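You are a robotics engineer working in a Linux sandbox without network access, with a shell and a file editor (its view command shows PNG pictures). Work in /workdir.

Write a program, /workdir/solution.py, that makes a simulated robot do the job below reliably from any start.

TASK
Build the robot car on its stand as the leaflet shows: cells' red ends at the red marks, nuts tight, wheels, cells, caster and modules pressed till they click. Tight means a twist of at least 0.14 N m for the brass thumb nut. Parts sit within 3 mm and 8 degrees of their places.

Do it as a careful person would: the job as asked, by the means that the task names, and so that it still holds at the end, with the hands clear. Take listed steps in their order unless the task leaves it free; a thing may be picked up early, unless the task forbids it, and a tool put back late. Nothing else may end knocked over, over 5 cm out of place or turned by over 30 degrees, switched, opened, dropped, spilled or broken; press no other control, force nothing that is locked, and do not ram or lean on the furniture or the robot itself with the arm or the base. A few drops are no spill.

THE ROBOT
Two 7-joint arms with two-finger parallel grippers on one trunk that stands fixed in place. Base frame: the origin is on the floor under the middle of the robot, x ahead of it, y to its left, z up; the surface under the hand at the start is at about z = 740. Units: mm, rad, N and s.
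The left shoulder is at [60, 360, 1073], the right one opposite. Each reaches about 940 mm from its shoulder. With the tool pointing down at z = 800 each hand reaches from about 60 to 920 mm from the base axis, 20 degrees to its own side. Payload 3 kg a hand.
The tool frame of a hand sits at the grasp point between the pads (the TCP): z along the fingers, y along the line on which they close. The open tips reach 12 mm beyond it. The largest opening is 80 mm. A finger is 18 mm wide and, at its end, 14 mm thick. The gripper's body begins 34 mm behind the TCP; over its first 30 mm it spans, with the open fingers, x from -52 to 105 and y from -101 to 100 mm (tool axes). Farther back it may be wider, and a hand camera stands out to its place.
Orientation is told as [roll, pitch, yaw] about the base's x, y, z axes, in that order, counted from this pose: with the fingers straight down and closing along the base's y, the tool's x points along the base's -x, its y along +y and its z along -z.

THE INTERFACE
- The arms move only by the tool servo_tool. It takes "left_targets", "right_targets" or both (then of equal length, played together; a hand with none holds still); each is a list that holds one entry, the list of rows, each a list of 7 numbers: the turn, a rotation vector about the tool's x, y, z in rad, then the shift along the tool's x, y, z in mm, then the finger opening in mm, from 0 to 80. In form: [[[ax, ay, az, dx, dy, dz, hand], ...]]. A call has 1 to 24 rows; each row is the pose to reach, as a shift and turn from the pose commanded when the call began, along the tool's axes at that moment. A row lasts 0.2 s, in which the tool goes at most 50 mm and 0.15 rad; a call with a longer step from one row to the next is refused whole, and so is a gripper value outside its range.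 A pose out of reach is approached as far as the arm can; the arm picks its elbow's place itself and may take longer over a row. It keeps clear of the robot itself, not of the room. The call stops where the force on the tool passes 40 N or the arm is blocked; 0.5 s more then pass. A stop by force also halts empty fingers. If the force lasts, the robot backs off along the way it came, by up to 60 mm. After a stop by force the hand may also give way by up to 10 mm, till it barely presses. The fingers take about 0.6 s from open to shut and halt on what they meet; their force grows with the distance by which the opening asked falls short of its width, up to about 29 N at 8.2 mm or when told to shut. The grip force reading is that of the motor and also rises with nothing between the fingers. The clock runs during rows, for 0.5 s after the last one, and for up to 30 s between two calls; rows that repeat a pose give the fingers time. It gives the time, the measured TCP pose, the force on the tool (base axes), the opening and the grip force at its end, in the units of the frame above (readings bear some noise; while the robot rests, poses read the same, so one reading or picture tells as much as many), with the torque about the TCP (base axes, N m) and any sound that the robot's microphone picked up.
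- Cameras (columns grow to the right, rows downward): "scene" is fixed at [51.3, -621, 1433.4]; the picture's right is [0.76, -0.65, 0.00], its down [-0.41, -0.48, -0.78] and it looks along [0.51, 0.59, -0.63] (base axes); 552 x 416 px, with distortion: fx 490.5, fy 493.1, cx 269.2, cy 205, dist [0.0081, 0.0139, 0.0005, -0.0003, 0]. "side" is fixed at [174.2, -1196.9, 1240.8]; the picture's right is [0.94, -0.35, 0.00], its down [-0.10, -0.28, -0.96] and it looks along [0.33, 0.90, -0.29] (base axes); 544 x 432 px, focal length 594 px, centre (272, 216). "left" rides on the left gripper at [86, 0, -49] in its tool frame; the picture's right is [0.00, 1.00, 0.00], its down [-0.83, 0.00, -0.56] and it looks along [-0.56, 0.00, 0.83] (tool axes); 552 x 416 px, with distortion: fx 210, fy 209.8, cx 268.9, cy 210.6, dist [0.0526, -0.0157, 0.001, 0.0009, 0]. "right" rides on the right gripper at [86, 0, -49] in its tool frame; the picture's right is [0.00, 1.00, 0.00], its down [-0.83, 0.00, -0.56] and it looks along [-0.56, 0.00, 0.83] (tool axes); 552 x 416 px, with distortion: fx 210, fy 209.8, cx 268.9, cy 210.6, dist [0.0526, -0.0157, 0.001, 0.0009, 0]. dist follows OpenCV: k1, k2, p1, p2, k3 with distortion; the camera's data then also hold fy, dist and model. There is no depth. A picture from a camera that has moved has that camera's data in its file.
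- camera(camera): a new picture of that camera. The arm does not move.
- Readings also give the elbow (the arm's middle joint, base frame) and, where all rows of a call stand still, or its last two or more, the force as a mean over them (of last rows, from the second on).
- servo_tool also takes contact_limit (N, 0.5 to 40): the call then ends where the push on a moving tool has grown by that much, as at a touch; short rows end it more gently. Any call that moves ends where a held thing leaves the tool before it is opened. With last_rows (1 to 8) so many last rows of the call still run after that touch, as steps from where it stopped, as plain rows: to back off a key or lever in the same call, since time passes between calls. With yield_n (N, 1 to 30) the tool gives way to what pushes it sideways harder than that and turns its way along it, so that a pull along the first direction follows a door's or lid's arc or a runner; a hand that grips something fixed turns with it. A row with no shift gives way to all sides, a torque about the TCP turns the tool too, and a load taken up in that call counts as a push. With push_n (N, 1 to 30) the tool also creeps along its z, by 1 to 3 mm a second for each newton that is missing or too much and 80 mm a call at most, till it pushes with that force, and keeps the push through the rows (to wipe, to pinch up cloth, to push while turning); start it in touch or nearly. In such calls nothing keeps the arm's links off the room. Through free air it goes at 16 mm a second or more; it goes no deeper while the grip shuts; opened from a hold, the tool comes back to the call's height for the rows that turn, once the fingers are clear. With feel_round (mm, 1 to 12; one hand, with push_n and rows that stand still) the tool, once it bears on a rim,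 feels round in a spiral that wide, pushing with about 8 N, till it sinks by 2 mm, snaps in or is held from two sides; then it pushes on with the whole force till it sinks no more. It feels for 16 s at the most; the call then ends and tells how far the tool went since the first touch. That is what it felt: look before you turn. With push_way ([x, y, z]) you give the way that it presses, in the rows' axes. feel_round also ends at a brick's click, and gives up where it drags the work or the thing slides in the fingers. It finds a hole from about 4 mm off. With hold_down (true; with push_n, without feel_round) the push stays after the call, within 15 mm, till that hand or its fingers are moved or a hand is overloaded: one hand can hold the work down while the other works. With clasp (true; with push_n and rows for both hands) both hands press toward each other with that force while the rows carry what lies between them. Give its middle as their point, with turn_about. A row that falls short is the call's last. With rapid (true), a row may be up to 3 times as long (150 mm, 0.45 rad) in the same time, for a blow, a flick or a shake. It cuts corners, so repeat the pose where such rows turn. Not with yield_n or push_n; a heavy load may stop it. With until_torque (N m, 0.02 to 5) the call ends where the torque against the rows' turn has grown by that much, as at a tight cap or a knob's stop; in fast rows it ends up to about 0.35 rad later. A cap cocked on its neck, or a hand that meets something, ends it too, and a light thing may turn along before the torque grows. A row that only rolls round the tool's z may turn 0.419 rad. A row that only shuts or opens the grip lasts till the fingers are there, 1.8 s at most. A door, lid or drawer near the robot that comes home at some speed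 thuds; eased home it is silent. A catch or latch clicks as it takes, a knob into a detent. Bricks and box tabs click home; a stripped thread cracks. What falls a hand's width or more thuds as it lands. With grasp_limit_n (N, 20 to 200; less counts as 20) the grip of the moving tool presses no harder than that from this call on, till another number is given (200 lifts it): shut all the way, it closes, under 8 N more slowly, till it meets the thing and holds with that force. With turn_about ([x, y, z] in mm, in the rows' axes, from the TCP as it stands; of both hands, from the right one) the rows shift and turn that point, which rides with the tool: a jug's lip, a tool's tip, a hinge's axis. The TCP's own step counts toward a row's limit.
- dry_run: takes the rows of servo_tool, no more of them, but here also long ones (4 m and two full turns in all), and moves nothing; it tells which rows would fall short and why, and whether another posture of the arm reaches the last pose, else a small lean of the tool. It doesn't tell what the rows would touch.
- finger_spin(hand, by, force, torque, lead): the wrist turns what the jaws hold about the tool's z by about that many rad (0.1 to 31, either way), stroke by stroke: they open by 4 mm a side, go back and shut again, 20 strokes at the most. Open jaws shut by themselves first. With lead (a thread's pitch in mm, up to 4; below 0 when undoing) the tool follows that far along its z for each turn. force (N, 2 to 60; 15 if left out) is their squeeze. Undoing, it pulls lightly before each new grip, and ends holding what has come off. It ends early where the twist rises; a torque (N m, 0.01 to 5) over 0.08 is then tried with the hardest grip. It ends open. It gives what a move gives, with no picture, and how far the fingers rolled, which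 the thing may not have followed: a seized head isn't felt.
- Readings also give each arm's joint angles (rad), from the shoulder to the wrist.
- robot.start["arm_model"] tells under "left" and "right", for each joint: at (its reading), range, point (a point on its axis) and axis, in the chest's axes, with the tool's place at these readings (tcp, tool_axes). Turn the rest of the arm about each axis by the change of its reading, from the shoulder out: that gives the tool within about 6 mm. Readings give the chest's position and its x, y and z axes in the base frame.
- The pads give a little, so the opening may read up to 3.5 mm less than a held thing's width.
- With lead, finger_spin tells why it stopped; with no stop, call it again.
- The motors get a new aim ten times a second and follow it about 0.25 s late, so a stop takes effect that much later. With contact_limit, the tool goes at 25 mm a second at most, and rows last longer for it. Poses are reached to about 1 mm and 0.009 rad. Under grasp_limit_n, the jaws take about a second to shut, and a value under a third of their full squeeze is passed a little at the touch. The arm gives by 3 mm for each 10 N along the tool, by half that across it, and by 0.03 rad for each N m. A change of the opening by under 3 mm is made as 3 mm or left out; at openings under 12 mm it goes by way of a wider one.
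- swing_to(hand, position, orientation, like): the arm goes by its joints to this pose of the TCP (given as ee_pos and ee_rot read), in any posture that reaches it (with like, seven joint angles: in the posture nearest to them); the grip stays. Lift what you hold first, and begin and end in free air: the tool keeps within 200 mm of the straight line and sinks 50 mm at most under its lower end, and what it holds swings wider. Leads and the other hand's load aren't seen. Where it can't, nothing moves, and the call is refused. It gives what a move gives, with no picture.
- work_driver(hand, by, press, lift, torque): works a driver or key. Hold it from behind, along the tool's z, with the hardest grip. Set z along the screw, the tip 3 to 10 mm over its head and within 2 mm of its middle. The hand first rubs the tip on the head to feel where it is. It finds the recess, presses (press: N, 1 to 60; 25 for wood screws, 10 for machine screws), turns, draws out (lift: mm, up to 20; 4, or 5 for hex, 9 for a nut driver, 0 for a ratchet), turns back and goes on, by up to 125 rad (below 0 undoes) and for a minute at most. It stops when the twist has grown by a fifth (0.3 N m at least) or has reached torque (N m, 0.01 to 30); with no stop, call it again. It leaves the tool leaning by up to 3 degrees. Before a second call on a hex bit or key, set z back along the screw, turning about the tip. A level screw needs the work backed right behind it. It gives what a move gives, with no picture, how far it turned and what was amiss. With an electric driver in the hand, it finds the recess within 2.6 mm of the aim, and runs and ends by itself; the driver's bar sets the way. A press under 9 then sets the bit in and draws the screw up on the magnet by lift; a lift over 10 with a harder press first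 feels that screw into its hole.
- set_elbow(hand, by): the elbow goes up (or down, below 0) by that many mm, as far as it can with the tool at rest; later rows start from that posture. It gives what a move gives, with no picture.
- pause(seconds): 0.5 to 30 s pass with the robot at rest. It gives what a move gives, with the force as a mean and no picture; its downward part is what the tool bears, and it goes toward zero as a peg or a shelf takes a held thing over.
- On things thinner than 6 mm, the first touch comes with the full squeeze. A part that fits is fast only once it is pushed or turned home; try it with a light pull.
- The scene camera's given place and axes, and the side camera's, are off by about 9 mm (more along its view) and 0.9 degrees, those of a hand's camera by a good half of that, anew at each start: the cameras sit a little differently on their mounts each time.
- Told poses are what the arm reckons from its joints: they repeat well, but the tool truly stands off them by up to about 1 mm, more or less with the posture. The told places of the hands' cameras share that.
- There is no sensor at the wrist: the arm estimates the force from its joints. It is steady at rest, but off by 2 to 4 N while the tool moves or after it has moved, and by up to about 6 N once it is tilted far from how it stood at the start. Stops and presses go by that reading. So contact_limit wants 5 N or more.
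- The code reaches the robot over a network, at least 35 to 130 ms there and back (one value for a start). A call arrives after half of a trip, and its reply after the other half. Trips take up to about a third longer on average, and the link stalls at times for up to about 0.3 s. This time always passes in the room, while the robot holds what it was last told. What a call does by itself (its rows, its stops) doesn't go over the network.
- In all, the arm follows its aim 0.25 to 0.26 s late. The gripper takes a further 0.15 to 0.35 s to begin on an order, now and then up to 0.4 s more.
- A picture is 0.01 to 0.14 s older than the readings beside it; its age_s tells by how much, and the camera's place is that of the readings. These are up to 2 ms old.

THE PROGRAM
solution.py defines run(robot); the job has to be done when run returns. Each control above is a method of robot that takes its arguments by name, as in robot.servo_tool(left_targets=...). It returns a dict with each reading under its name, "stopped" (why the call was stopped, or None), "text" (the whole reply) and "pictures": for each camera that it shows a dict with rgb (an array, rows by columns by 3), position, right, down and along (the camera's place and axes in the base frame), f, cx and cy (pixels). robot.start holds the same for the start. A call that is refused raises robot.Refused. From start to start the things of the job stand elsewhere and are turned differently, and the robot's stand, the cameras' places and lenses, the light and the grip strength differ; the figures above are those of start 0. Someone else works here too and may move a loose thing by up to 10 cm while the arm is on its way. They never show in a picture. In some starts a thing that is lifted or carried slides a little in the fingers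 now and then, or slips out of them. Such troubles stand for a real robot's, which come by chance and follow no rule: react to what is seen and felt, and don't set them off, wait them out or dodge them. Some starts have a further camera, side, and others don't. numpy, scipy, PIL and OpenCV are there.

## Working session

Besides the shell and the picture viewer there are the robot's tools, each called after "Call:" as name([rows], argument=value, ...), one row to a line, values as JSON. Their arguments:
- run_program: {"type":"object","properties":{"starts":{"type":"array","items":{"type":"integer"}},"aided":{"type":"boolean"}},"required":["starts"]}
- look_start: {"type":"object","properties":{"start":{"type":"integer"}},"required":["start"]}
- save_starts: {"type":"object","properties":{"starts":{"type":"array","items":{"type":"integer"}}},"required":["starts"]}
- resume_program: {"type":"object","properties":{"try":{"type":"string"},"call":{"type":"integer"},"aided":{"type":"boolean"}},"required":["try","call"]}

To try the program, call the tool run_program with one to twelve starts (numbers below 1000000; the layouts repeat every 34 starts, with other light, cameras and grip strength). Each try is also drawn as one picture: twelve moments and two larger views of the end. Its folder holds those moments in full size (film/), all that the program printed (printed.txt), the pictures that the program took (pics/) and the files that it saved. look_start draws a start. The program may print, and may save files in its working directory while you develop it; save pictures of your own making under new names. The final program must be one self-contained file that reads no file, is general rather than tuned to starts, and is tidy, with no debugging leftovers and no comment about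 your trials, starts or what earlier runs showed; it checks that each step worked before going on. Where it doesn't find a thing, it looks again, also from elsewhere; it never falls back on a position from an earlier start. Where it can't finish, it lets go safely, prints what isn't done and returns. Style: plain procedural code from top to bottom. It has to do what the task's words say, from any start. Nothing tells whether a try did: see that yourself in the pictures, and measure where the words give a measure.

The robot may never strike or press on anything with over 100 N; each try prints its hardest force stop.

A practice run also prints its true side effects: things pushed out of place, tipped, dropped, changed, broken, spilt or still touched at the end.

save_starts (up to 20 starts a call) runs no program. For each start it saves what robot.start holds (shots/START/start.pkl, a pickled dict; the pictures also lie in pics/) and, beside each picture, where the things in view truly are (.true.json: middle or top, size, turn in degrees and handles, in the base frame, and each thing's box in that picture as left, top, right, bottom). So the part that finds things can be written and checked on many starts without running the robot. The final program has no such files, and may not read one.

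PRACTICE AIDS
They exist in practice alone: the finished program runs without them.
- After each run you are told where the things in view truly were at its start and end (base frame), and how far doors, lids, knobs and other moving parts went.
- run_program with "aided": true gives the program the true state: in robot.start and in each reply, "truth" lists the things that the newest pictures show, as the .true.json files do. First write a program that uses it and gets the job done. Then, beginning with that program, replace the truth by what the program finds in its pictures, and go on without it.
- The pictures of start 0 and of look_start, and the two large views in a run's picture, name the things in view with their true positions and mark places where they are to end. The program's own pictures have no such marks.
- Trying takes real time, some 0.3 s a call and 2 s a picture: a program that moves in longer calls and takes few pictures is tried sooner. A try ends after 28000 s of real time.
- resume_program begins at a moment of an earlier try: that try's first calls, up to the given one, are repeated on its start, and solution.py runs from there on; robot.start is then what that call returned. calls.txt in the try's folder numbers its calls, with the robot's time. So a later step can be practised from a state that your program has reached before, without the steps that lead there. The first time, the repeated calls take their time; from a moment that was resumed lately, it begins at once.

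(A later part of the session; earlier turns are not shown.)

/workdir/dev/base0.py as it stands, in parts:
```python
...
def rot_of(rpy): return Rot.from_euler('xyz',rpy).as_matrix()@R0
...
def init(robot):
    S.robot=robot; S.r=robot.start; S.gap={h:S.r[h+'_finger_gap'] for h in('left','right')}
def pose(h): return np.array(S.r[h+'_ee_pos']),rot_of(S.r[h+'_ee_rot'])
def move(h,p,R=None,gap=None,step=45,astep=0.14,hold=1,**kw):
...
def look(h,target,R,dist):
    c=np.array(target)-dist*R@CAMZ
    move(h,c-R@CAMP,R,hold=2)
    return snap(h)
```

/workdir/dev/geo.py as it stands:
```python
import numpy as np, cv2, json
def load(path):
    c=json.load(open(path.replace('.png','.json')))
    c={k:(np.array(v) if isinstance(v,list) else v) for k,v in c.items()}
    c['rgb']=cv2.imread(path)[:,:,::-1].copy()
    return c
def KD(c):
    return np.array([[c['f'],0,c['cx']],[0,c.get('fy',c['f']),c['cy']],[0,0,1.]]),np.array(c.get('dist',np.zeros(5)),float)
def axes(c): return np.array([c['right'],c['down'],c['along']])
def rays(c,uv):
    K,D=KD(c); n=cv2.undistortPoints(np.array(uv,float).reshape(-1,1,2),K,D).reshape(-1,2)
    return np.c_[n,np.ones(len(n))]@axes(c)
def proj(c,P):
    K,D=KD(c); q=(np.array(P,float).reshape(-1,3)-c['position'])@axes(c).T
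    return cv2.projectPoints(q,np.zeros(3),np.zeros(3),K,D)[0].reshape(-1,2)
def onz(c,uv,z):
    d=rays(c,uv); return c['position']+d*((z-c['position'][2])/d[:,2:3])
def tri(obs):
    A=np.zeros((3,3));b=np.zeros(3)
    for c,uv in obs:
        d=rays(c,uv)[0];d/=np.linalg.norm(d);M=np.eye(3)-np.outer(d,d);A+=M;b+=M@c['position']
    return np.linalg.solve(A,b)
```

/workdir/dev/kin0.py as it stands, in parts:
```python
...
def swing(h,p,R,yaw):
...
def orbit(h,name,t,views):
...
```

View /workdir/v/a.png

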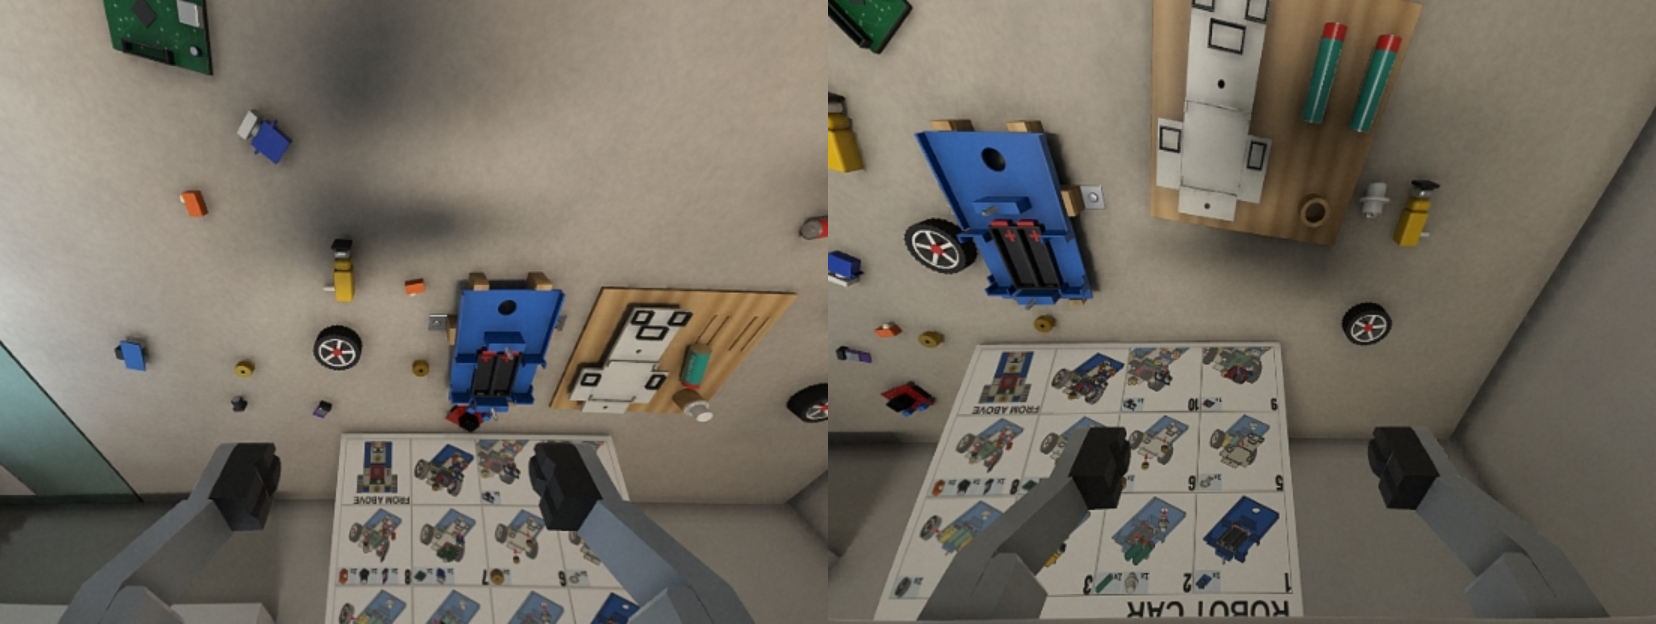

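```bash
cd /workdir; cd dev; python3 -c "
from geo import *
c=load('../shots/5/pics/000_right.png'); print(onz(c,[(131/1.5,353/1.5)],752),onz(c,[(507/1.5,307/1.5),(490/1.5,400/1.5)],768))
c=load('../shots/4/pics/000_left.png'); print(onz(c,[((993-828)/1.5,159/1.5),((1040-828)/1.5,292/1.5)],768))
c=load('../shots/0/pics/000_right.png'); print(onz(c,[(240,122)],750))
"; cd ..; cat dev/base0.py dev/kin0.py > solution.py; cat >> solution.py <<'E'
def run(robot):
    init(robot)
    x=round(robot.start['right_ee_pos'][0])
    V=[(0,0,100),(-50,0,100),(-100,0,100),(-100,-25,75),(-50,-25,75),(0,-25,75),(0,30,120),(50,0,100),(100,0,100),(150,0,100),(195,0,100),(195,-25,75),(150,-25,75),(100,-25,75),(50,-25,75)]
    def far(V,k): return [(a,b,d+k) for a,b,d in V]
    if x==496:
        move('left',[400,450,1050])
        print(robot.dry_run(right_targets=[[[0,0,0,-300,0,0,80],[0,0,0,-600,0,0,80]]])['text'])
        orbit('right','servo',[431,-298,747],V)
        orbit('right','lamp',[486,-381,746],V)
        orbit('right','ctrl',[358,-358,747],far(V,10))
        orbit('right','motor',[553,-253,751],far(V,15))
        orbit('right','sonar',[671,-538,747],V)
        orbit('right','buzzer',[764,-418,747],V[:9])
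        orbit('right','radio',[785,-303,744],V[:9])
        orbit('right','wheel',[660,-264,750],far(V[:9],10))
        orbit('right','nut',[696,-390,747],V[:7])
    elif x==517:
        move('right',[400,-450,1050])
        W=[(0,0,135),(-50,0,135),(-100,0,135),(-100,-25,110),(-50,-25,110),(0,-25,110),(0,30,140),(50,0,135),(100,0,135),(150,0,135),(150,-25,120),(100,-25,120),(50,-25,110)]
        orbit('left','deck',[557,136,762],W)
        orbit('left','caster',[629,296,754],far(V,5))
        orbit('left','chassis',[625,-20,775],far(W,15))
        orbit('left','chassis',[670,-20,780],[(0,30,140),(-60,0,120),(40,0,120),(-100,-20,110),(100,-20,110)])
        R=rot_of([0,-0.45,0]);up=np.array([0.505,0,0.863])
        move('left',[600,200,950]); swing('left',[650,150,950],R,0)
        for v,y in ((45,150),(45,60),(130,80),(130,150),(215,150),(215,100)):
            look('left',np.array([800,y,740])+up*(v+25),R,135)
    else:
        move('left',[400,450,1050])
        orbit('right','driver',[522,-228,750],far(V,15))
E
```

```text
[[ 673.18195691 -516.96158514  752.        ]] [[595.17274657 -69.98538854 768.        ]
 [743.07385189 -65.60735625 768.        ]]
[[594.46459064 -63.01535616 768.        ]
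 [732.88748369 -69.17676627 768.        ]]
[[ 515.60673095 -220.0643693   750.        ]]
```

```bash
cd /workdir/dev; python3 -c "
from geo import *
c=load('../shots/4/pics/000_left.png'); print(onz(c,[((1282-828)/1.5,344/1.5),((977-828)/1.5,344/1.5)],741))
"; cd ..; sed -i 's/\[671,-538,747\]/[673,-517,748]/; s/\[625,-20,775\]/[635,-65,775]/; s/\[670,-20,780\]/[705,-68,780]/; s/\[522,-228,750\]/[516,-220,750]/' solution.py
```

```text
[[ 833.06323749  225.06153958  741.        ]
 [ 832.14997389 -201.16214188  741.        ]]
```

```bash
cd /workdir; sed -i "s/np.array(\[800,y,740\])+up\*(v+25),R,135/np.array([833,y,740])+up*(v+25),R,125/; s/((45,150),(45,60),(130,80),(130,150),(215,150),(215,100))/((45,160),(45,70),(130,90),(130,170),(215,200),(215,130))/" solution.py
```

```text
(no output)
```

Call:
run_program(starts=[5,4,0])

```text
start 5: the program ran to its end; ended at 270 s after 220 calls; force stops 1, the hardest at 40 N; side effects: none; picture: runs/005_start5/film.png
truly, at the start (base frame, mm): gear motor middle [589.0, 325.0, 751.0], turned 17.0 degrees; gear motor middle [553.0, -253.0, 751.0], turned -3.0 degrees; upper deck middle [679.0, 96.0, 762.0], turned -92.0 degrees; lithium cell middle [506.0, 236.0, 749.0], turned 10.0 degrees; lithium cell middle [683.0, 180.0, 756.0], turned 107.0 degrees; ball caster middle [745.0, 203.0, 765.0], turned -92.0 degrees; car wheel middle [754.0, 384.0, 750.0], turned -170.0 degrees; car wheel middle [660.0, -264.0, 750.0], turned -124.0 degrees; brass thumb nut middle [695.0, -160.0, 747.0], turned 48.0 degrees; brass thumb nut middle [696.0, -390.0, 747.0], turned 152.0 degrees; car controller middle [358.0, -358.0, 747.0], turned -12.0 degrees; steering servo middle [431.0, -298.0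, 747.0], turned -43.0 degrees; headlamp middle [577.0, -169.0, 746.0], turned 2.0 degrees; headlamp middle [486.0, -381.0, 746.0], turned -99.0 degrees; car buzzer middle [764.0, -418.0, 747.0], turned -174.0 degrees; radio module middle [785.0, -303.0, 744.0], turned -30.0 degrees
truly, at the end (base frame, mm): gear motor middle [589.0, 325.0, 751.0], turned 17.0 degrees; gear motor middle [553.0, -253.0, 751.0], turned -3.0 degrees; upper deck middle [679.0, 96.0, 762.0], turned -92.0 degrees; lithium cell middle [506.0, 236.0, 749.0], turned 10.0 degrees; lithium cell middle [683.0, 180.0, 756.0], turned 107.0 degrees; ball caster middle [745.0, 203.0, 765.0], turned -92.0 degrees; car wheel middle [754.0, 384.0, 750.0], turned -170.0 degrees; car wheel middle [660.0, -264.0, 750.0], turned -124.0 degrees; brass thumb nut middle [695.0, -160.0, 747.0], turned 48.0 degrees; brass thumb nut middle [696.0, -390.0, 747.0], turned 152.0 degrees; car controller middle [358.0, -358.0, 747.0], turned -12.0 degrees; steering servo middle [431.0, -298.0, 747.0], turned -43.0 degrees; headlamp middle [577.0, -169.0, 746.0], turned 2.0 degrees; headlamp middle [486.0, -381.0, 746.0], turned -99.0 degrees; car buzzer middle [764.0, -418.0, 747.0], turned -174.0 degrees; radio module middle [785.0, -303.0, 744.0], turned -30.0 degrees
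, -0.508, 0.482, 1.333]
radio 0 -25 [0.5 0.3 0.2] [ 0.08  0.95  0.    1.58  0.    0.18 -0.  ] [-0.178, 0.983, 0.257, 1.534, -0.634, 0.251, 0.428]
no ik radio 0 30
radio 50 0 [-1.1 -0.  -0.5] [ 0.11  1.01 -0.    1.26 -0.    0.87 -0.84] [-0.276, 1.117, 0.567, 1.237, -0.632, 0.962, -0.559]
radio 100 0 [ 0.2 -0.5 -0.4] [ 0.12  0.93  0.    1.42 -0.    0.79 -1.7 ] [-0.391, 1.103, 0.7, 1.37, -0.785, 0.955, -1.328]
wheel 0 0 [0.3 0.7 0.8] [ 0.16  0.67  0.    1.88 -0.    0.6   0.  ] [-0.316, 0.749, 0.494, 1.855, -0.543, 0.672, 0.342]
wheel -50 0 [-0.4 -0.4  0.1] [ 0.13  0.65  0.    1.92 -0.    0.58  0.84] [-0.19, 0.681, 0.321, 1.906, -0.344, 0.611, 1.066]
wheel -100 0 [0.6 0.4 0.3] [ 0.12  0.61 -0.    2.   -0.    0.54  1.71] [-0.035, 0.614, 0.152, 1.991, -0.176, 0.55, 1.826]
wheel -100 -25 [ 0.1 -0.5 -0.5] [ 0.67  0.74 -0.49  1.91 -0.15  0.69  1.98] [0.539, 0.705, -0.36, 1.906, -0.291, 0.7, 2.07]
wheel -50 -25 [-0.6  0.6  0.2] [ 0.52  0.68 -0.4   2.06 -0.53  0.21  1.46] [0.543, 0.684, -0.414, 2.061, -0.508, 0.206, 1.442]
wheel 0 -25 [-0.2 -0.3 -0.3] [ 0.16  0.67  0.    2.14 -0.   -0.1   0.  ] [0.017, 0.682, 0.026, 2.065, -0.801, -0.054, 0.684]
wheel 0 30 [0.7 0.2 0.2] [ 0.16  1.02 -0.    1.16 -0.    1.49 -0.  ] [-0.119, 1.08, 0.447, 1.141, -0.365, 1.531, 0.175]
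wheel 50 0 [-0.6 -0.2  0.3] [ 0.19  0.65  0.    1.92 -0.    0.58 -0.84] [-0.414, 0.782, 0.625, 1.88, -0.684, 0.707, -0.414]
wheel 100 0 [ 0.1 -0.3 -0.3] [ 0.2   0.61  0.    2.   -0.    0.54 -1.71] [-0.548, 0.82, 0.766, 1.937, -0.846, 0.745, -1.182]
swing [-0.05  0.55  0.    1.74 -0.    0.85  0.  ] [-0.049, 0.55, 0.0, 1.745, 0.0, 0.843, -0.002] [-0.  -0.4  0.3] 253.8 None
nut 0 0 [-0.   0.5 -0.6] [-0.05  0.77  0.    1.72 -0.    0.65  0.  ] [-0.045, 0.771, 0.0, 1.716, 0.0, 0.654, 0.005]
nut -50 0 [-0.1 -0.2  0.3] [-0.08  0.75 -0.    1.76 -0.    0.63  0.84] [0.079, 0.756, -0.169, 1.761, 0.19, 0.642, 0.719]
nut -100 0 [-0.4  0.4 -0.1] [-0.09  0.69 -0.    1.87 -0.    0.58  1.7 ] [0.229, 0.728, -0.328, 1.861, 0.393, 0.618, 1.447]
nut -100 -25 [ 0.7 -0.2  0.3] [ 0.38  0.81 -0.43  1.79 -0.17  0.73  1.97] [0.555, 0.885, -0.625, 1.785, 0.087, 0.726, 1.815]
nut -50 -25 [-0.5  0.8  0.2] [ 0.26  0.76 -0.35  1.92 -0.46  0.26  1.38] [0.407, 0.799, -0.478, 1.944, -0.164, 0.22, 1.173]
nut 0 -25 [ 0.4 -0.7 -0. ] [-0.05  0.75  0.    1.98  0.   -0.03 -0.  ] [-0.147, 0.757, 0.035, 1.957, -0.48, -0.007, 0.401]
nut 0 30 [-0.8  0.  -0.3] [-0.05  1.22 -0.    0.82 -0.    1.63 -0.  ] [-0.173, 1.229, 0.26, 0.829, -0.225, 1.632, 0.082]

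start 4: the program crashed; ended at 0 s after 1 calls; force stops 0; side effects: none; picture: runs/005_start4/film.png
truly, at the start (base frame, mm): gear motor middle [643.0, 350.0, 751.0], turned -2.0 degrees; gear motor middle [568.0, -222.0, 751.0], turned -17.0 degrees; upper deck middle [557.0, 136.0, 762.0], turned -99.0 degrees; lithium cell middle [533.0, 270.0, 755.0], turned -99.0 degrees; lithium cell middle [526.0, 226.0, 755.0], turned -99.0 degrees; ball caster middle [629.0, 296.0, 754.0], turned 89.0 degrees; car wheel middle [787.0, 328.0, 750.0], turned 98.0 degrees; car wheel middle [680.0, -173.0, 750.0], turned -107.0 degrees; brass thumb nut middle [786.0, -98.0, 747.0], turned -94.0 degrees; brass thumb nut middle [811.0, -255.0, 747.0], turned 130.0 degrees; car controller middle [471.0, -145.0, 747.0], turned 124.0 degrees; steering servo middle [708.0, -300.0, 747.0], turned 58.0 degrees; headlamp middle [606.0, -463.0, 746.0], turned 24.0 degrees; headlamp middle [796.0, -305.0, 746.0], turned 176.0 degrees; car buzzer middle [646.0, -377.0, 747.0], turned -127.0 degrees; radio module middle [842.0, -376.0, 744.0], turned 65.0 degrees
truly, at the end (base frame, mm): gear motor middle [643.0, 350.0, 751.0], turned -2.0 degrees; gear motor middle [568.0, -222.0, 751.0], turned -17.0 degrees; upper deck middle [557.0, 136.0, 762.0], turned -99.0 degrees; lithium cell middle [533.0, 270.0, 755.0], turned -99.0 degrees; lithium cell middle [526.0, 226.0, 755.0], turned -99.0 degrees; ball caster middle [629.0, 296.0, 754.0], turned 89.0 degrees; car wheel middle [787.0, 328.0, 750.0], turned 98.0 degrees; car wheel middle [680.0, -173.0, 750.0], turned -107.0 degrees; brass thumb nut middle [786.0, -98.0, 747.0], turned -94.0 degrees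; brass thumb nut middle [811.0, -255.0, 747.0], turned 130.0 degrees; car controller middle [471.0, -145.0, 747.0], turned 124.0 degrees; steering servo middle [708.0, -300.0, 747.0], turned 58.0 degrees; headlamp middle [606.0, -463.0, 746.0], turned 24.0 degrees; headlamp middle [796.0, -305.0, 746.0], turned 176.0 degrees; car buzzer middle [646.0, -377.0, 747.0], turned -127.0 degrees; radio module middle [842.0, -376.0, 744.0], turned 65.0 degrees
Traceback (most recent call last):
  File "solution.py", line 110, in run
    move('right',[400,-450,1050])
    ~~~~^^^^^^^^^^^^^^^^^^^^^^^^^
  File "solution.py", line 20, in move
    S.r=S.robot.servo_tool(**{h+'_targets':[[list(map(float,r)) for r in rows]]},**kw)
        ~~~~~~~~~~~~~~~~~~^^^^^^^^^^^^^^^^^^^^^^^^^^^^^^^^^^^^^^^^^^^^^^^^^^^^^^^^^^^^
Refused: 80.1 is not a number from 0 to 80

start 0: the program ran to its end; ended at 40 s after 33 calls; force stops 0; side effects: none; picture: runs/005_start0/film.png
truly, at the start (base frame, mm): gear motor middle [509.0, 393.0, 751.0], turned -29.0 degrees; gear motor middle [622.0, -168.0, 751.0], turned 16.0 degrees; upper deck middle [671.0, 167.0, 762.0], turned -92.0 degrees; lithium cell middle [651.0, 301.0, 757.0], turned -120.0 degrees; lithium cell middle [486.0, 182.0, 749.0], turned -47.0 degrees; ball caster middle [709.0, 360.0, 754.0], turned -132.0 degrees; car wheel middle [618.0, 413.0, 750.0], turned -81.0 degrees; car wheel middle [756.0, -125.0, 750.0], turned 114.0 degrees; brass thumb nut middle [706.0, -212.0, 747.0], turned -146.0 degrees; brass thumb nut middle [781.0, -240.0, 747.0], turned -72.0 degrees; car controller middle [680.0, -402.0, 747.0], turned 130.0 degrees; steering servo middle [531.0, -298.0, 747.0], turned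 -123.0 degrees; headlamp middle [476.0, -17.0, 746.0], turned 101.0 degrees; headlamp middle [871.0, -324.0, 746.0], turned -173.0 degrees; car buzzer middle [479.0, -348.0, 747.0], turned -18.0 degrees; radio module middle [863.0, -267.0, 744.0], turned 8.0 degrees
truly, at the end (base frame, mm): gear motor middle [509.0, 393.0, 751.0], turned -29.0 degrees; gear motor middle [622.0, -168.0, 751.0], turned 16.0 degrees; upper deck middle [671.0, 167.0, 762.0], turned -92.0 degrees; lithium cell middle [651.0, 301.0, 757.0], turned -120.0 degrees; lithium cell middle [486.0, 182.0, 749.0], turned -47.0 degrees; ball caster middle [709.0, 360.0, 754.0], turned -132.0 degrees; car wheel middle [618.0, 413.0, 750.0], turned -81.0 degrees; car wheel middle [756.0, -125.0, 750.0], turned 114.0 degrees; brass thumb nut middle [706.0, -212.0, 747.0], turned -146.0 degrees; brass thumb nut middle [781.0, -240.0, 747.0], turned -72.0 degrees; car controller middle [680.0, -402.0, 747.0], turned 130.0 degrees; steering servo middle [531.0, -298.0, 747.0], turned -123.0 degrees; headlamp middle [476.0, -17.0, 746.0], turned 101.0 degrees; headlamp middle [871.0, -324.0, 746.0], turned -173.0 degrees; car buzzer middle [479.0, -348.0, 747.0], turned -18.0 degrees; radio module middle [863.0, -267.0, 744.0], turned 8.0 degrees
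swing [ 0.3   0.13  0.    2.4   0.    0.61 -0.  ] [0.234, 0.133, 0.063, 2.402, -0.016, 0.607, 0.012] [ 0.  -0.1  0.4] 4.8 None
driver 0 0 [-0.1  0.  -0.5] [ 0.3   0.39  0.    2.39  0.    0.36 -0.  ] [0.293, 0.394, 0.003, 2.388, -0.009, 0.358, 0.007]
driver -50 0 [ 0.   0.5 -0.2] [ 0.26  0.38 -0.    2.41  0.    0.35  0.84] [0.445, 0.389, -0.155, 2.402, 0.176, 0.368, 0.709]
driver -100 0 [-0.2 -0.   0.2] [ 0.25  0.35 -0.    2.47  0.    0.32  1.7 ] [0.627, 0.374, -0.316, 2.459, 0.358, 0.34, 1.443]
driver -100 -25 [-0.2  0.1  0. ] [ 1.17  0.57 -0.76  2.39 -0.06  0.47  1.97] [1.257, 0.621, -0.822, 2.393, 0.07, 0.468, 1.878]
driver -50 -25 [ 0.1 -0.4  0.5] [ 1.    0.54 -0.75  2.47 -0.87 -0.01  1.83] [1.143, 0.586, -0.768, 2.538, -0.185, -0.058, 1.272]
driver 0 -25 [0.5 0.1 0. ] [ 0.3   0.48  0.    2.58  0.   -0.36 -0.  ] [0.737, 0.574, -0.588, 2.499, -0.803, -0.431, 0.831]
driver 0 30 [-0.6  0.2 -0.3] [0.3  0.62 0.   1.89 0.   1.16 0.  ] [-0.223, 0.716, 0.565, 1.878, -0.375, 1.215, 0.257]
driver 50 0 [ 0.4 -0.  -0.4] [ 0.33  0.38  0.    2.41  0.    0.35 -0.84] [-0.454, 0.522, 0.691, 2.361, -0.761, 0.48, -0.302]
driver 100 0 [-0.7 -0.4  0.6] [ 0.34  0.35  0.    2.47  0.    0.32 -1.7 ] [-0.627, 0.569, 0.846, 2.402, -0.923, 0.527, -1.058]
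driver 150 0 [ 0.6 -0.3 -0.5] [ 0.32  0.33 -0.    2.52  0.    0.3  -2.59] [-0.784, 0.635, 0.963, 2.426, -1.068, 0.595, -1.857]
driver 195 0 [-0.4  0.3  0. ] [ 0.29  0.32 -0.    2.53  0.    0.29 -3.42] [-0.897, 0.709, 1.037, 2.424, -1.148, 0.661, -2.628]
driver 195 -25 [ 0.5  0.6 -0.2] [ 0.35  0.47 -0.04  2.21 -0.11  0.89 -3.3 ] [-0.684, 0.836, 1.002, 2.152, -0.862, 1.187, -2.784]
driver 150 -25 [ 0.1 -0.8  0.5] [ 0.19  0.46  0.07  2.23  0.22  0.86 -2.84] [-0.763, 0.819, 0.979, 2.203, -0.599, 0.976, -2.257]
driver 100 -25 [-0.3  0.2 -0.9] [ 0.01  0.42  0.24  2.36  0.64  0.57 -2.38] [-0.826, 0.756, 0.937, 2.379, -0.405, 0.503, -1.646]
driver 50 -25 [ 0.2 -0.1  0.2] [-0.41  0.54  0.75  2.47  0.87 -0.01 -1.83] [-0.574, 0.6, 0.73, 2.538, -0.136, -0.058, -1.005]
```

```bash
cd /workdir; ls -la --time-style=full-iso runs/; for d in runs/00[5-9]*; do ls -la --time-style=full-iso $d | sed -n '4p;$p'; tail -1 $d/calls.txt; done; head -40 runs/005*/printed.txt
```

```text
total 28
drwxr-xr-x 7 agent agent 4096 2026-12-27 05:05:08.454571085 +0000 .
drwxr-xr-x 8 agent agent 4096 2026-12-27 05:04:48.798360288 +0000 ..
drwxr-xr-x 4 agent agent 4096 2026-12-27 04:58:00.102553017 +0000 003_start0
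drwxr-xr-x 4 agent agent 4096 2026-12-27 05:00:32.906559462 +0000 004_start0
drwxr-xr-x 4 agent agent 4096 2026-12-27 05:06:03.614573411 +0000 005_start0
drwxr-xr-x 4 agent agent 4096 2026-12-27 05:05:15.406571378 +0000 005_start4
drwxr-xr-x 4 agent agent 4096 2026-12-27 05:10:35.810584892 +0000 005_start5
-rw-r--r-- 1 agent agent  689792 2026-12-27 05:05:14.912858806 +0000 001_driver.pkl
-rw-r--r-- 1 agent agent    5920 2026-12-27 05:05:07.243072150 +0000 solution.py
33 39.6 s camera
drwxr-xr-x 2 agent agent   4096 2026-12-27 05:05:15.398571378 +0000 film
-rw-r--r-- 1 agent agent   5920 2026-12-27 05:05:08.462901963 +0000 solution.py
-rw-r--r-- 1 agent agent  689792 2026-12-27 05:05:14.844266537 +0000 001_servo.pkl
-rw-r--r-- 1 agent agent    5920 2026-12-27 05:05:07.400198363 +0000 solution.py
220 269.5 s camera
==> runs/005_start0/printed.txt <==
swing [ 0.3   0.13  0.    2.4   0.    0.61 -0.  ] [0.234, 0.133, 0.063, 2.402, -0.016, 0.607, 0.012] [ 0.  -0.1  0.4] 4.8 None
driver 0 0 [-0.1  0.  -0.5] [ 0.3   0.39  0.    2.39  0.    0.36 -0.  ] [0.293, 0.394, 0.003, 2.388, -0.009, 0.358, 0.007]
driver -50 0 [ 0.   0.5 -0.2] [ 0.26  0.38 -0.    2.41  0.    0.35  0.84] [0.445, 0.389, -0.155, 2.402, 0.176, 0.368, 0.709]
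driver -100 0 [-0.2 -0.   0.2] [ 0.25  0.35 -0.    2.47  0.    0.32  1.7 ] [0.627, 0.374, -0.316, 2.459, 0.358, 0.34, 1.443]
driver -100 -25 [-0.2  0.1  0. ] [ 1.17  0.57 -0.76  2.39 -0.06  0.47  1.97] [1.257, 0.621, -0.822, 2.393, 0.07, 0.468, 1.878]
driver -50 -25 [ 0.1 -0.4  0.5] [ 1.    0.54 -0.75  2.47 -0.87 -0.01  1.83] [1.143, 0.586, -0.768, 2.538, -0.185, -0.058, 1.272]
driver 0 -25 [0.5 0.1 0. ] [ 0.3   0.48  0.    2.58  0.   -0.36 -0.  ] [0.737, 0.574, -0.588, 2.499, -0.803, -0.431, 0.831]
driver 0 30 [-0.6  0.2 -0.3] [0.3  0.62 0.   1.89 0.   1.16 0.  ] [-0.223, 0.716, 0.565, 1.878, -0.375, 1.215, 0.257]
driver 50 0 [ 0.4 -0.  -0.4] [ 0.33  0.38  0.    2.41  0.    0.35 -0.84] [-0.454, 0.522, 0.691, 2.361, -0.761, 0.48, -0.302]
driver 100 0 [-0.7 -0.4  0.6] [ 0.34  0.35  0.    2.47  0.    0.32 -1.7 ] [-0.627, 0.569, 0.846, 2.402, -0.923, 0.527, -1.058]
driver 150 0 [ 0.6 -0.3 -0.5] [ 0.32  0.33 -0.    2.52  0.    0.3  -2.59] [-0.784, 0.635, 0.963, 2.426, -1.068, 0.595, -1.857]
driver 195 0 [-0.4  0.3  0. ] [ 0.29  0.32 -0.    2.53  0.    0.29 -3.42] [-0.897, 0.709, 1.037, 2.424, -1.148, 0.661, -2.628]
driver 195 -25 [ 0.5  0.6 -0.2] [ 0.35  0.47 -0.04  2.21 -0.11  0.89 -3.3 ] [-0.684, 0.836, 1.002, 2.152, -0.862, 1.187, -2.784]
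driver 150 -25 [ 0.1 -0.8  0.5] [ 0.19  0.46  0.07  2.23  0.22  0.86 -2.84] [-0.763, 0.819, 0.979, 2.203, -0.599, 0.976, -2.257]
driver 100 -25 [-0.3  0.2 -0.9] [ 0.01  0.42  0.24  2.36  0.64  0.57 -2.38] [-0.826, 0.756, 0.937, 2.379, -0.405, 0.503, -1.646]
driver 50 -25 [ 0.2 -0.1  0.2] [-0.41  0.54  0.75  2.47  0.87 -0.01 -1.83] [-0.574, 0.6, 0.73, 2.538, -0.136, -0.058, -1.005]

==> runs/005_start4/printed.txt <==
Traceback (most recent call last):
  File "solution.py", line 110, in run
    move('right',[400,-450,1050])
    ~~~~^^^^^^^^^^^^^^^^^^^^^^^^^
  File "solution.py", line 20, in move
    S.r=S.robot.servo_tool(**{h+'_targets':[[list(map(float,r)) for r in rows]]},**kw)
        ~~~~~~~~~~~~~~~~~~^^^^^^^^^^^^^^^^^^^^^^^^^^^^^^^^^^^^^^^^^^^^^^^^^^^^^^^^^^^^
Refused: 80.1 is not a number from 0 to 80

==> runs/005_start5/printed.txt <==
STOP stopped in row 6 (left hand): the force on the tool passed its limit at 40 N (the readings are from after the stop); the commanded pose is now the measured one
right hand would fall short: row 2 (row 2: the arm is stretched; short by 262.0 mm and 0.0 rad; no clear posture reaches the last pose from here)
swing [ 0.17 -0.1   0.    2.7  -0.    0.53  0.  ] [0.187, -0.096, -0.023, 2.705, -0.009, 0.532, 0.007] [ 0.3 -0.5 -0.1] 4.2 None
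servo 0 0 [-0.4  0.5  0.6] [ 0.17  0.29  0.    2.67 -0.    0.17  0.  ] [0.182, 0.291, -0.012, 2.677, 0.012, 0.173, -0.009]
servo -50 0 [ 0.2  0.1 -0.7] [ 0.11  0.28  0.    2.71 -0.    0.16  0.81] [0.3, 0.288, -0.133, 2.695, 0.284, 0.171, 0.599]
servo -100 0 [-0.2  0.   0.5] [ 0.09  0.25  0.    2.78 -0.    0.12  1.67] [0.506, 0.267, -0.295, 2.754, 0.52, 0.152, 1.29]
servo -100 -25 [ 0.1  0.1 -0.2] [ 1.26  0.51 -0.92  2.72 -0.02  0.27  1.98] [1.36, 0.581, -0.944, 2.705, 0.253, 0.291, 1.784]
servo -50 -25 [-0.3  0.   0.1] [ 1.25  0.72 -1.1   2.71 -0.94 -0.31  2.  ] [1.169, 0.586, -0.853, 2.808, -0.099, -0.271, 1.25]
no ik servo 0 -25
servo 0 30 [-0.1 -0.1 -0.2] [ 0.17  0.45  0.    2.27 -0.    0.94  0.  ] [0.056, 0.457, 0.103, 2.265, -0.052, 0.951, 0.038]
servo 50 0 [0.1 0.4 0.7] [ 0.22  0.28  0.    2.71 -0.    0.16 -0.81] [-0.049, 0.286, 0.199, 2.695, -0.316, 0.175, -0.586]
servo 100 0 [ 0.2 -0.2 -0.6] [ 0.24  0.25  0.    2.78 -0.    0.12 -1.67] [-0.202, 0.276, 0.307, 2.747, -0.593, 0.15, -1.229]
servo 150 0 [ 0.3 -0.1 -0.1] [ 0.21  0.22  0.    2.84 -0.    0.08 -2.58] [-0.452, 0.272, 0.464, 2.784, -0.791, 0.168, -2.002]
servo 195 0 [-0.4  0.   0.5] [ 0.14  0.21  0.    2.85 -0.    0.08 -3.43] [-0.661, 0.295, 0.579, 2.775, -0.946, 0.201, -2.731]
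servo 195 -25 [-0.3  0.2  0.2] [ 0.21  0.29 -0.04  2.59 -0.15  0.69 -3.26] [-0.66, 0.419, 0.747, 2.562, -0.599, 0.801, -2.929]
servo 150 -25 [ 0.2 -0.2 -0.3] [ 0.07  0.29  0.08  2.6   0.3   0.66 -2.91] [-0.744, 0.429, 0.778, 2.604, -0.213, 0.646, -2.536]
servo 100 -25 [-0.2 -0.3 -0.4] [-0.1   0.29  0.28  2.65  0.9   0.45 -2.6 ] [-0.85, 0.464, 0.88, 2.709, 0.211, 0.283, -2.115]
servo 50 -25 [0.  0.7 1. ] [-1.01  0.94  1.23  2.61  1.27 -0.5  -2.42] [-0.89, 0.642, 1.012, 2.772, 0.569, -0.276, -1.651]
swing [-0.05  0.03  0.    2.54 -0.    0.57  0.  ] [-0.253, 0.031, 0.202, 2.543, -0.005, 0.567, 0.003] [-0.  -0.   0.2] 42.3 None
lamp 0 0 [-0.  -0.  -0.2] [-0.05  0.37  0.    2.51 -0.    0.25  0.  ] [-0.195, 0.375, 0.115, 2.513, -0.171, 0.257, 0.124]
lamp -50 0 [-0.2 -0.1  0.4] [-0.1   0.36  0.    2.55 -0.    0.24  0.82] [-0.035, 0.354, -0.051, 2.548, 0.068, 0.239, 0.773]
lamp -100 0 [ 0.4 -0.4  0.3] [-0.12  0.32  0.    2.62 -0.    0.2   1.68] [0.155, 0.332, -0.208, 2.613, 0.316, 0.213, 1.445]
lamp -100 -25 [-0.1  0.1 -0.5] [ 0.89  0.54 -0.81  2.56 -0.08  0.35  2.  ] [0.948, 0.576, -0.843, 2.56, 0.056, 0.344, 1.89]
lamp -50 -25 [-0.5  0.3 -0.2] [ 0.83  0.63 -0.93  2.57 -0.94 -0.16  1.94] [0.841, 0.604, -0.817, 2.653, -0.246, -0.169, 1.339]
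lamp 0 -25 [ 0.4 -0.5 -0.1] [-0.05  0.49  0.    2.68  0.   -0.46 -0.  ] [0.562, 0.654, -0.738, 2.599, -0.749, -0.583, 0.838]
lamp 0 30 [ 0.4 -0.2  0.4] [-0.05  0.55  0.    2.08 -0.    1.03  0.  ] [-0.634, 0.66, 0.586, 2.063, -0.394, 1.1, 0.281]
lamp 50 0 [-0.3  0.4 -0.7] [ 0.    0.36  0.    2.55 -0.    0.24 -0.82] [-0.792, 0.487, 0.651, 2.484, -0.862, 0.386, -0.202]
lamp 100 0 [ 0.3 -0.1  0.4] [ 0.02  0.32  0.    2.62 -0.    0.2  -1.68] [-0.951, 0.511, 0.791, 2.536, -1.023, 0.422, -0.942]
lamp 150 0 [-0.2  0.1  0.1] [-0.01  0.29  0.    2.69 -0.    0.16 -2.58] [-1.131, 0.546, 0.901, 2.583, -1.161, 0.463, -1.759]
lamp 195 0 [ 0.4 -0.5 -0.2] [-0.07  0.29  0.    2.7  -0.    0.16 -3.42] [-1.276, 0.609, 0.972, 2.583, -1.243, 0.52, -2.56]
lamp 195 -25 [-1.2  0.2 -0. ] [-0.    0.38 -0.04  2.43 -0.13  0.76 -3.28] [-1.107, 0.724, 0.988, 2.365, -0.86, 1.052, -2.765]
lamp 150 -25 [0.4 0.4 0.2] [-0.14  0.38  0.07  2.44  0.27  0.73 -2.87] [-1.178, 0.73, 0.977, 2.41, -0.604, 0.838, -2.248]
lamp 100 -25 [ 0.4 -0.4 -0.1] [-0.33  0.37  0.28  2.51  0.76  0.48 -2.48] [-1.189, 0.681, 0.918, 2.545, -0.374, 0.379, -1.67]
lamp 50 -25 [-0.1 -0.5 -0.2] [-0.93  0.63  0.93  2.57  0.94 -0.16 -1.93] [-0.923, 0.593, 0.737, 2.658, -0.051, -0.171, -1.093]
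ctrl 0 0 [-0.3  1.3  0.2] [ 0.01  0.14  0.    2.93 -0.    0.06  0.  ] [0.286, 0.152, -0.168, 2.922, 0.389, 0.073, -0.271]
ctrl -50 0 [ 0.6 -0.2 -0.6] [-0.05  0.13  0.    2.96 -0.    0.05  0.81] [0.421, 0.159, -0.302, 2.922, 0.616, 0.08, 0.37]
no ik ctrl -100 0
ctrl -100 -25 [-0.4  0.2  0.9] [ 1.4   0.45 -1.09  2.94  0.06  0.2   2.  ] [1.566, 0.623, -1.038, 2.894, 0.768, 0.286, 1.503]
no ik ctrl -50 -25
no ik ctrl 0 -25tail: cannot open 'runs/005_start4/calls.txt' for reading: No such file or directory
```

```bash
cd /workdir; sed -i "s/S.gap={h:S.r\[h+'_finger_gap'\] for h in('left','right')}/S.gap={h:80 for h in('left','right')}/" dev/base0.py solution.py; sed -i 's/print(name,dy,pitch,np.round(pose.*$/pass/; s/^    print(.swing.,.*$//' dev/kin0.py solution.py; sed -i "s/move('right',\[400,-450,1050\])/move('right',[400,-360,1050])/" solution.py; python3 -c "
import cv2,numpy as np,glob
a=cv2.imread('shots/5/pics/000_left.png');b=cv2.imread('shots/5/pics/000_scene.png');c=cv2.imread(sorted(glob.glob('runs/005_start5/film/*'))[1]);d=cv2.imread('shots/5/pics/000_side.png')
cv2.imwrite('v/a.png',np.vstack([np.hstack([a,b]),np.hstack([cv2.resize(c,(552,416)),cv2.resize(d,(552,416))])]))
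import pickle;print(pickle.load(open('shots/5/start.pkl','rb'))['left_ee_pos'])"
```

```text
[463.5, 253.0, 1055.4]
```

View /workdir/v/a.png

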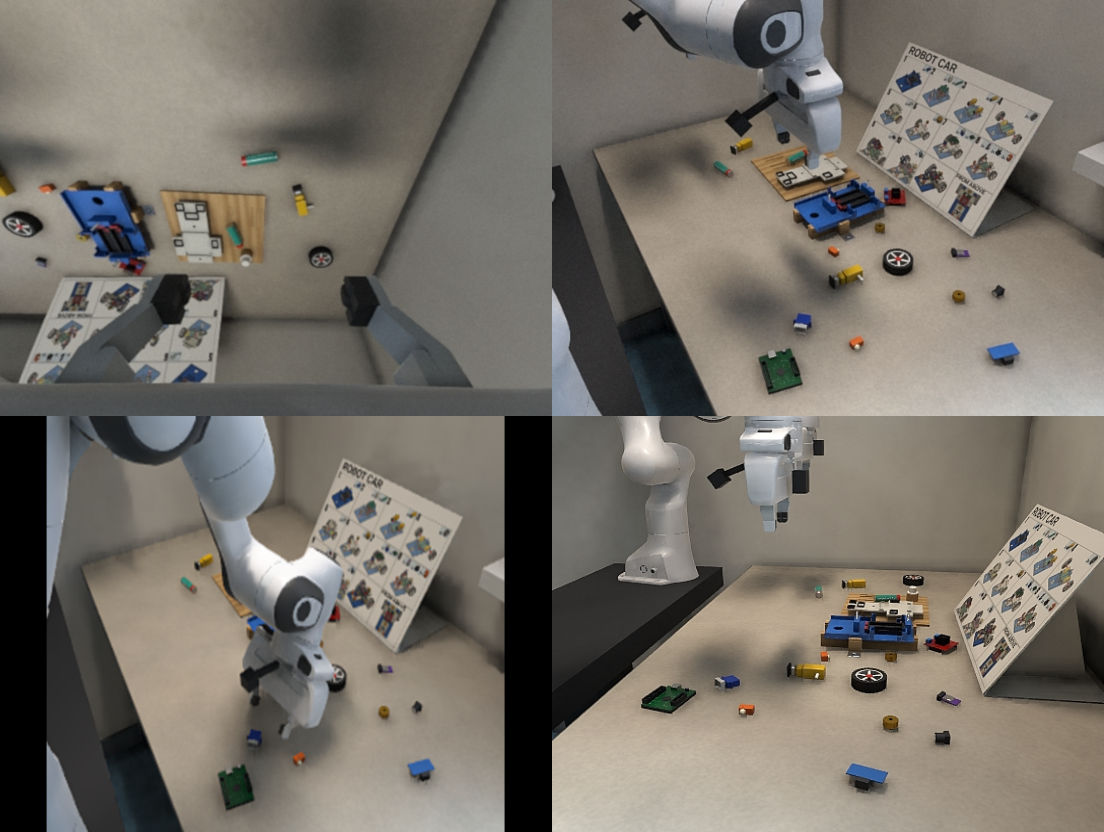

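Call:
run_program(starts=[4])

```text
start 4: the program ran to its end; ended at 145 s after 117 calls; force stops 0; side effects: none; picture: runs/006_start4/film.png
truly, at the start (base frame, mm): gear motor middle [643.0, 350.0, 751.0], turned -2.0 degrees; gear motor middle [568.0, -222.0, 751.0], turned -17.0 degrees; upper deck middle [557.0, 136.0, 762.0], turned -99.0 degrees; lithium cell middle [533.0, 270.0, 755.0], turned -99.0 degrees; lithium cell middle [526.0, 226.0, 755.0], turned -99.0 degrees; ball caster middle [629.0, 296.0, 754.0], turned 89.0 degrees; car wheel middle [787.0, 328.0, 750.0], turned 98.0 degrees; car wheel middle [680.0, -173.0, 750.0], turned -107.0 degrees; brass thumb nut middle [786.0, -98.0, 747.0], turned -94.0 degrees; brass thumb nut middle [811.0, -255.0, 747.0], turned 130.0 degrees; car controller middle [471.0, -145.0, 747.0], turned 124.0 degrees; steering servo middle [708.0, -300.0, 747.0], turned 58.0 degrees; headlamp middle [606.0, -463.0, 746.0], turned 24.0 degrees; headlamp middle [796.0, -305.0, 746.0], turned 176.0 degrees; car buzzer middle [646.0, -377.0, 747.0], turned -127.0 degrees; radio module middle [842.0, -376.0, 744.0], turned 65.0 degrees
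truly, at the end (base frame, mm): gear motor middle [643.0, 350.0, 751.0], turned -2.0 degrees; gear motor middle [568.0, -222.0, 751.0], turned -17.0 degrees; upper deck middle [574.0, 163.0, 761.0], turned -77.0 degrees; lithium cell middle [534.0, 271.0, 755.0], turned -99.0 degrees; lithium cell middle [527.0, 227.0, 755.0], turned -99.0 degrees; ball caster middle [629.0, 296.0, 754.0], turned 89.0 degrees; car wheel middle [787.0, 328.0, 750.0], turned 98.0 degrees; car wheel middle [680.0, -173.0, 750.0], turned -107.0 degrees; brass thumb nut middle [786.0, -98.0, 747.0], turned -94.0 degrees; brass thumb nut middle [811.0, -255.0, 747.0], turned 130.0 degrees; car controller middle [471.0, -145.0, 747.0], turned 124.0 degrees; steering servo middle [708.0, -300.0, 747.0], turned 58.0 degrees; headlamp middle [606.0, -463.0, 746.0], turned 24.0 degrees; headlamp middle [796.0, -305.0, 746.0], turned 176.0 degrees; car buzzer middle [646.0, -377.0, 747.0], turned -127.0 degrees; radio module middle [842.0, -376.0, 744.0], turned 65.0 degrees
STOP stopped in row 3 (left hand): the arm was blocked (forearm on something outside); the commanded pose is now the measured one
STOP stopped in row 2 (left hand): the arm was blocked; the commanded pose is now the measured one
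STOP stopped in row 2 (left hand): the arm was blocked (forearm on something outside); the commanded pose is now the measured one
STOP stopped in row 5 (left hand): the arm was blocked (forearm on something outside); the commanded pose is now the measured one
STOP stopped in row 4 (left hand): the arm was blocked (forearm on something outside); the commanded pose is now the measured one
STOP stopped in row 2 (left hand): the arm was blocked; the commanded pose is now the measured one
no ik chassis 0 30
no ik chassis 150 -25
no ik chassis 0 30
```

```bash
cd /workdir; cat > dev/sheet.py <<'E'
import sys,glob,pickle,cv2,numpy as np
def sheet(fs,out,half=(60,50),z=3,cols=5,c=(269,211)):
    ims=[]
    for f in fs:
        p=pickle.load(open(f,'rb'));i=p['rgb'][c[1]-half[1]:c[1]+half[1],c[0]-half[0]:c[0]+half[0]][::-1,::-1,::-1]
        i=cv2.resize(i,None,fx=z,fy=z,interpolation=cv2.INTER_CUBIC)
        i=(255*(i/255.)**0.8).astype(np.uint8)
        cv2.putText(i,f.split('/')[-1][:3],(3,15),0,0.5,(0,0,255),1);ims.append(i)
    while len(ims)%cols: ims.append(ims[0]*0)
    cv2.imwrite(out,np.vstack([np.hstack(ims[k:k+cols]) for k in range(0,len(ims),cols)]))
E
cd dev; python3 -c "
from sheet import *
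g=lambda n:sorted(glob.glob(f'../runs/00[56]_start*/*_{n}.pkl'))
sheet(g('servo'),'../v/a.png',(65,55),3,5)
sheet(g('sonar'),'../v/b.png',(75,65),2.6,5)
sheet(g('lamp')[::2]+g('buzzer')+g('radio'),'../v/c.png',(55,45),2.9,6)
"
```

```text
(no output)
```

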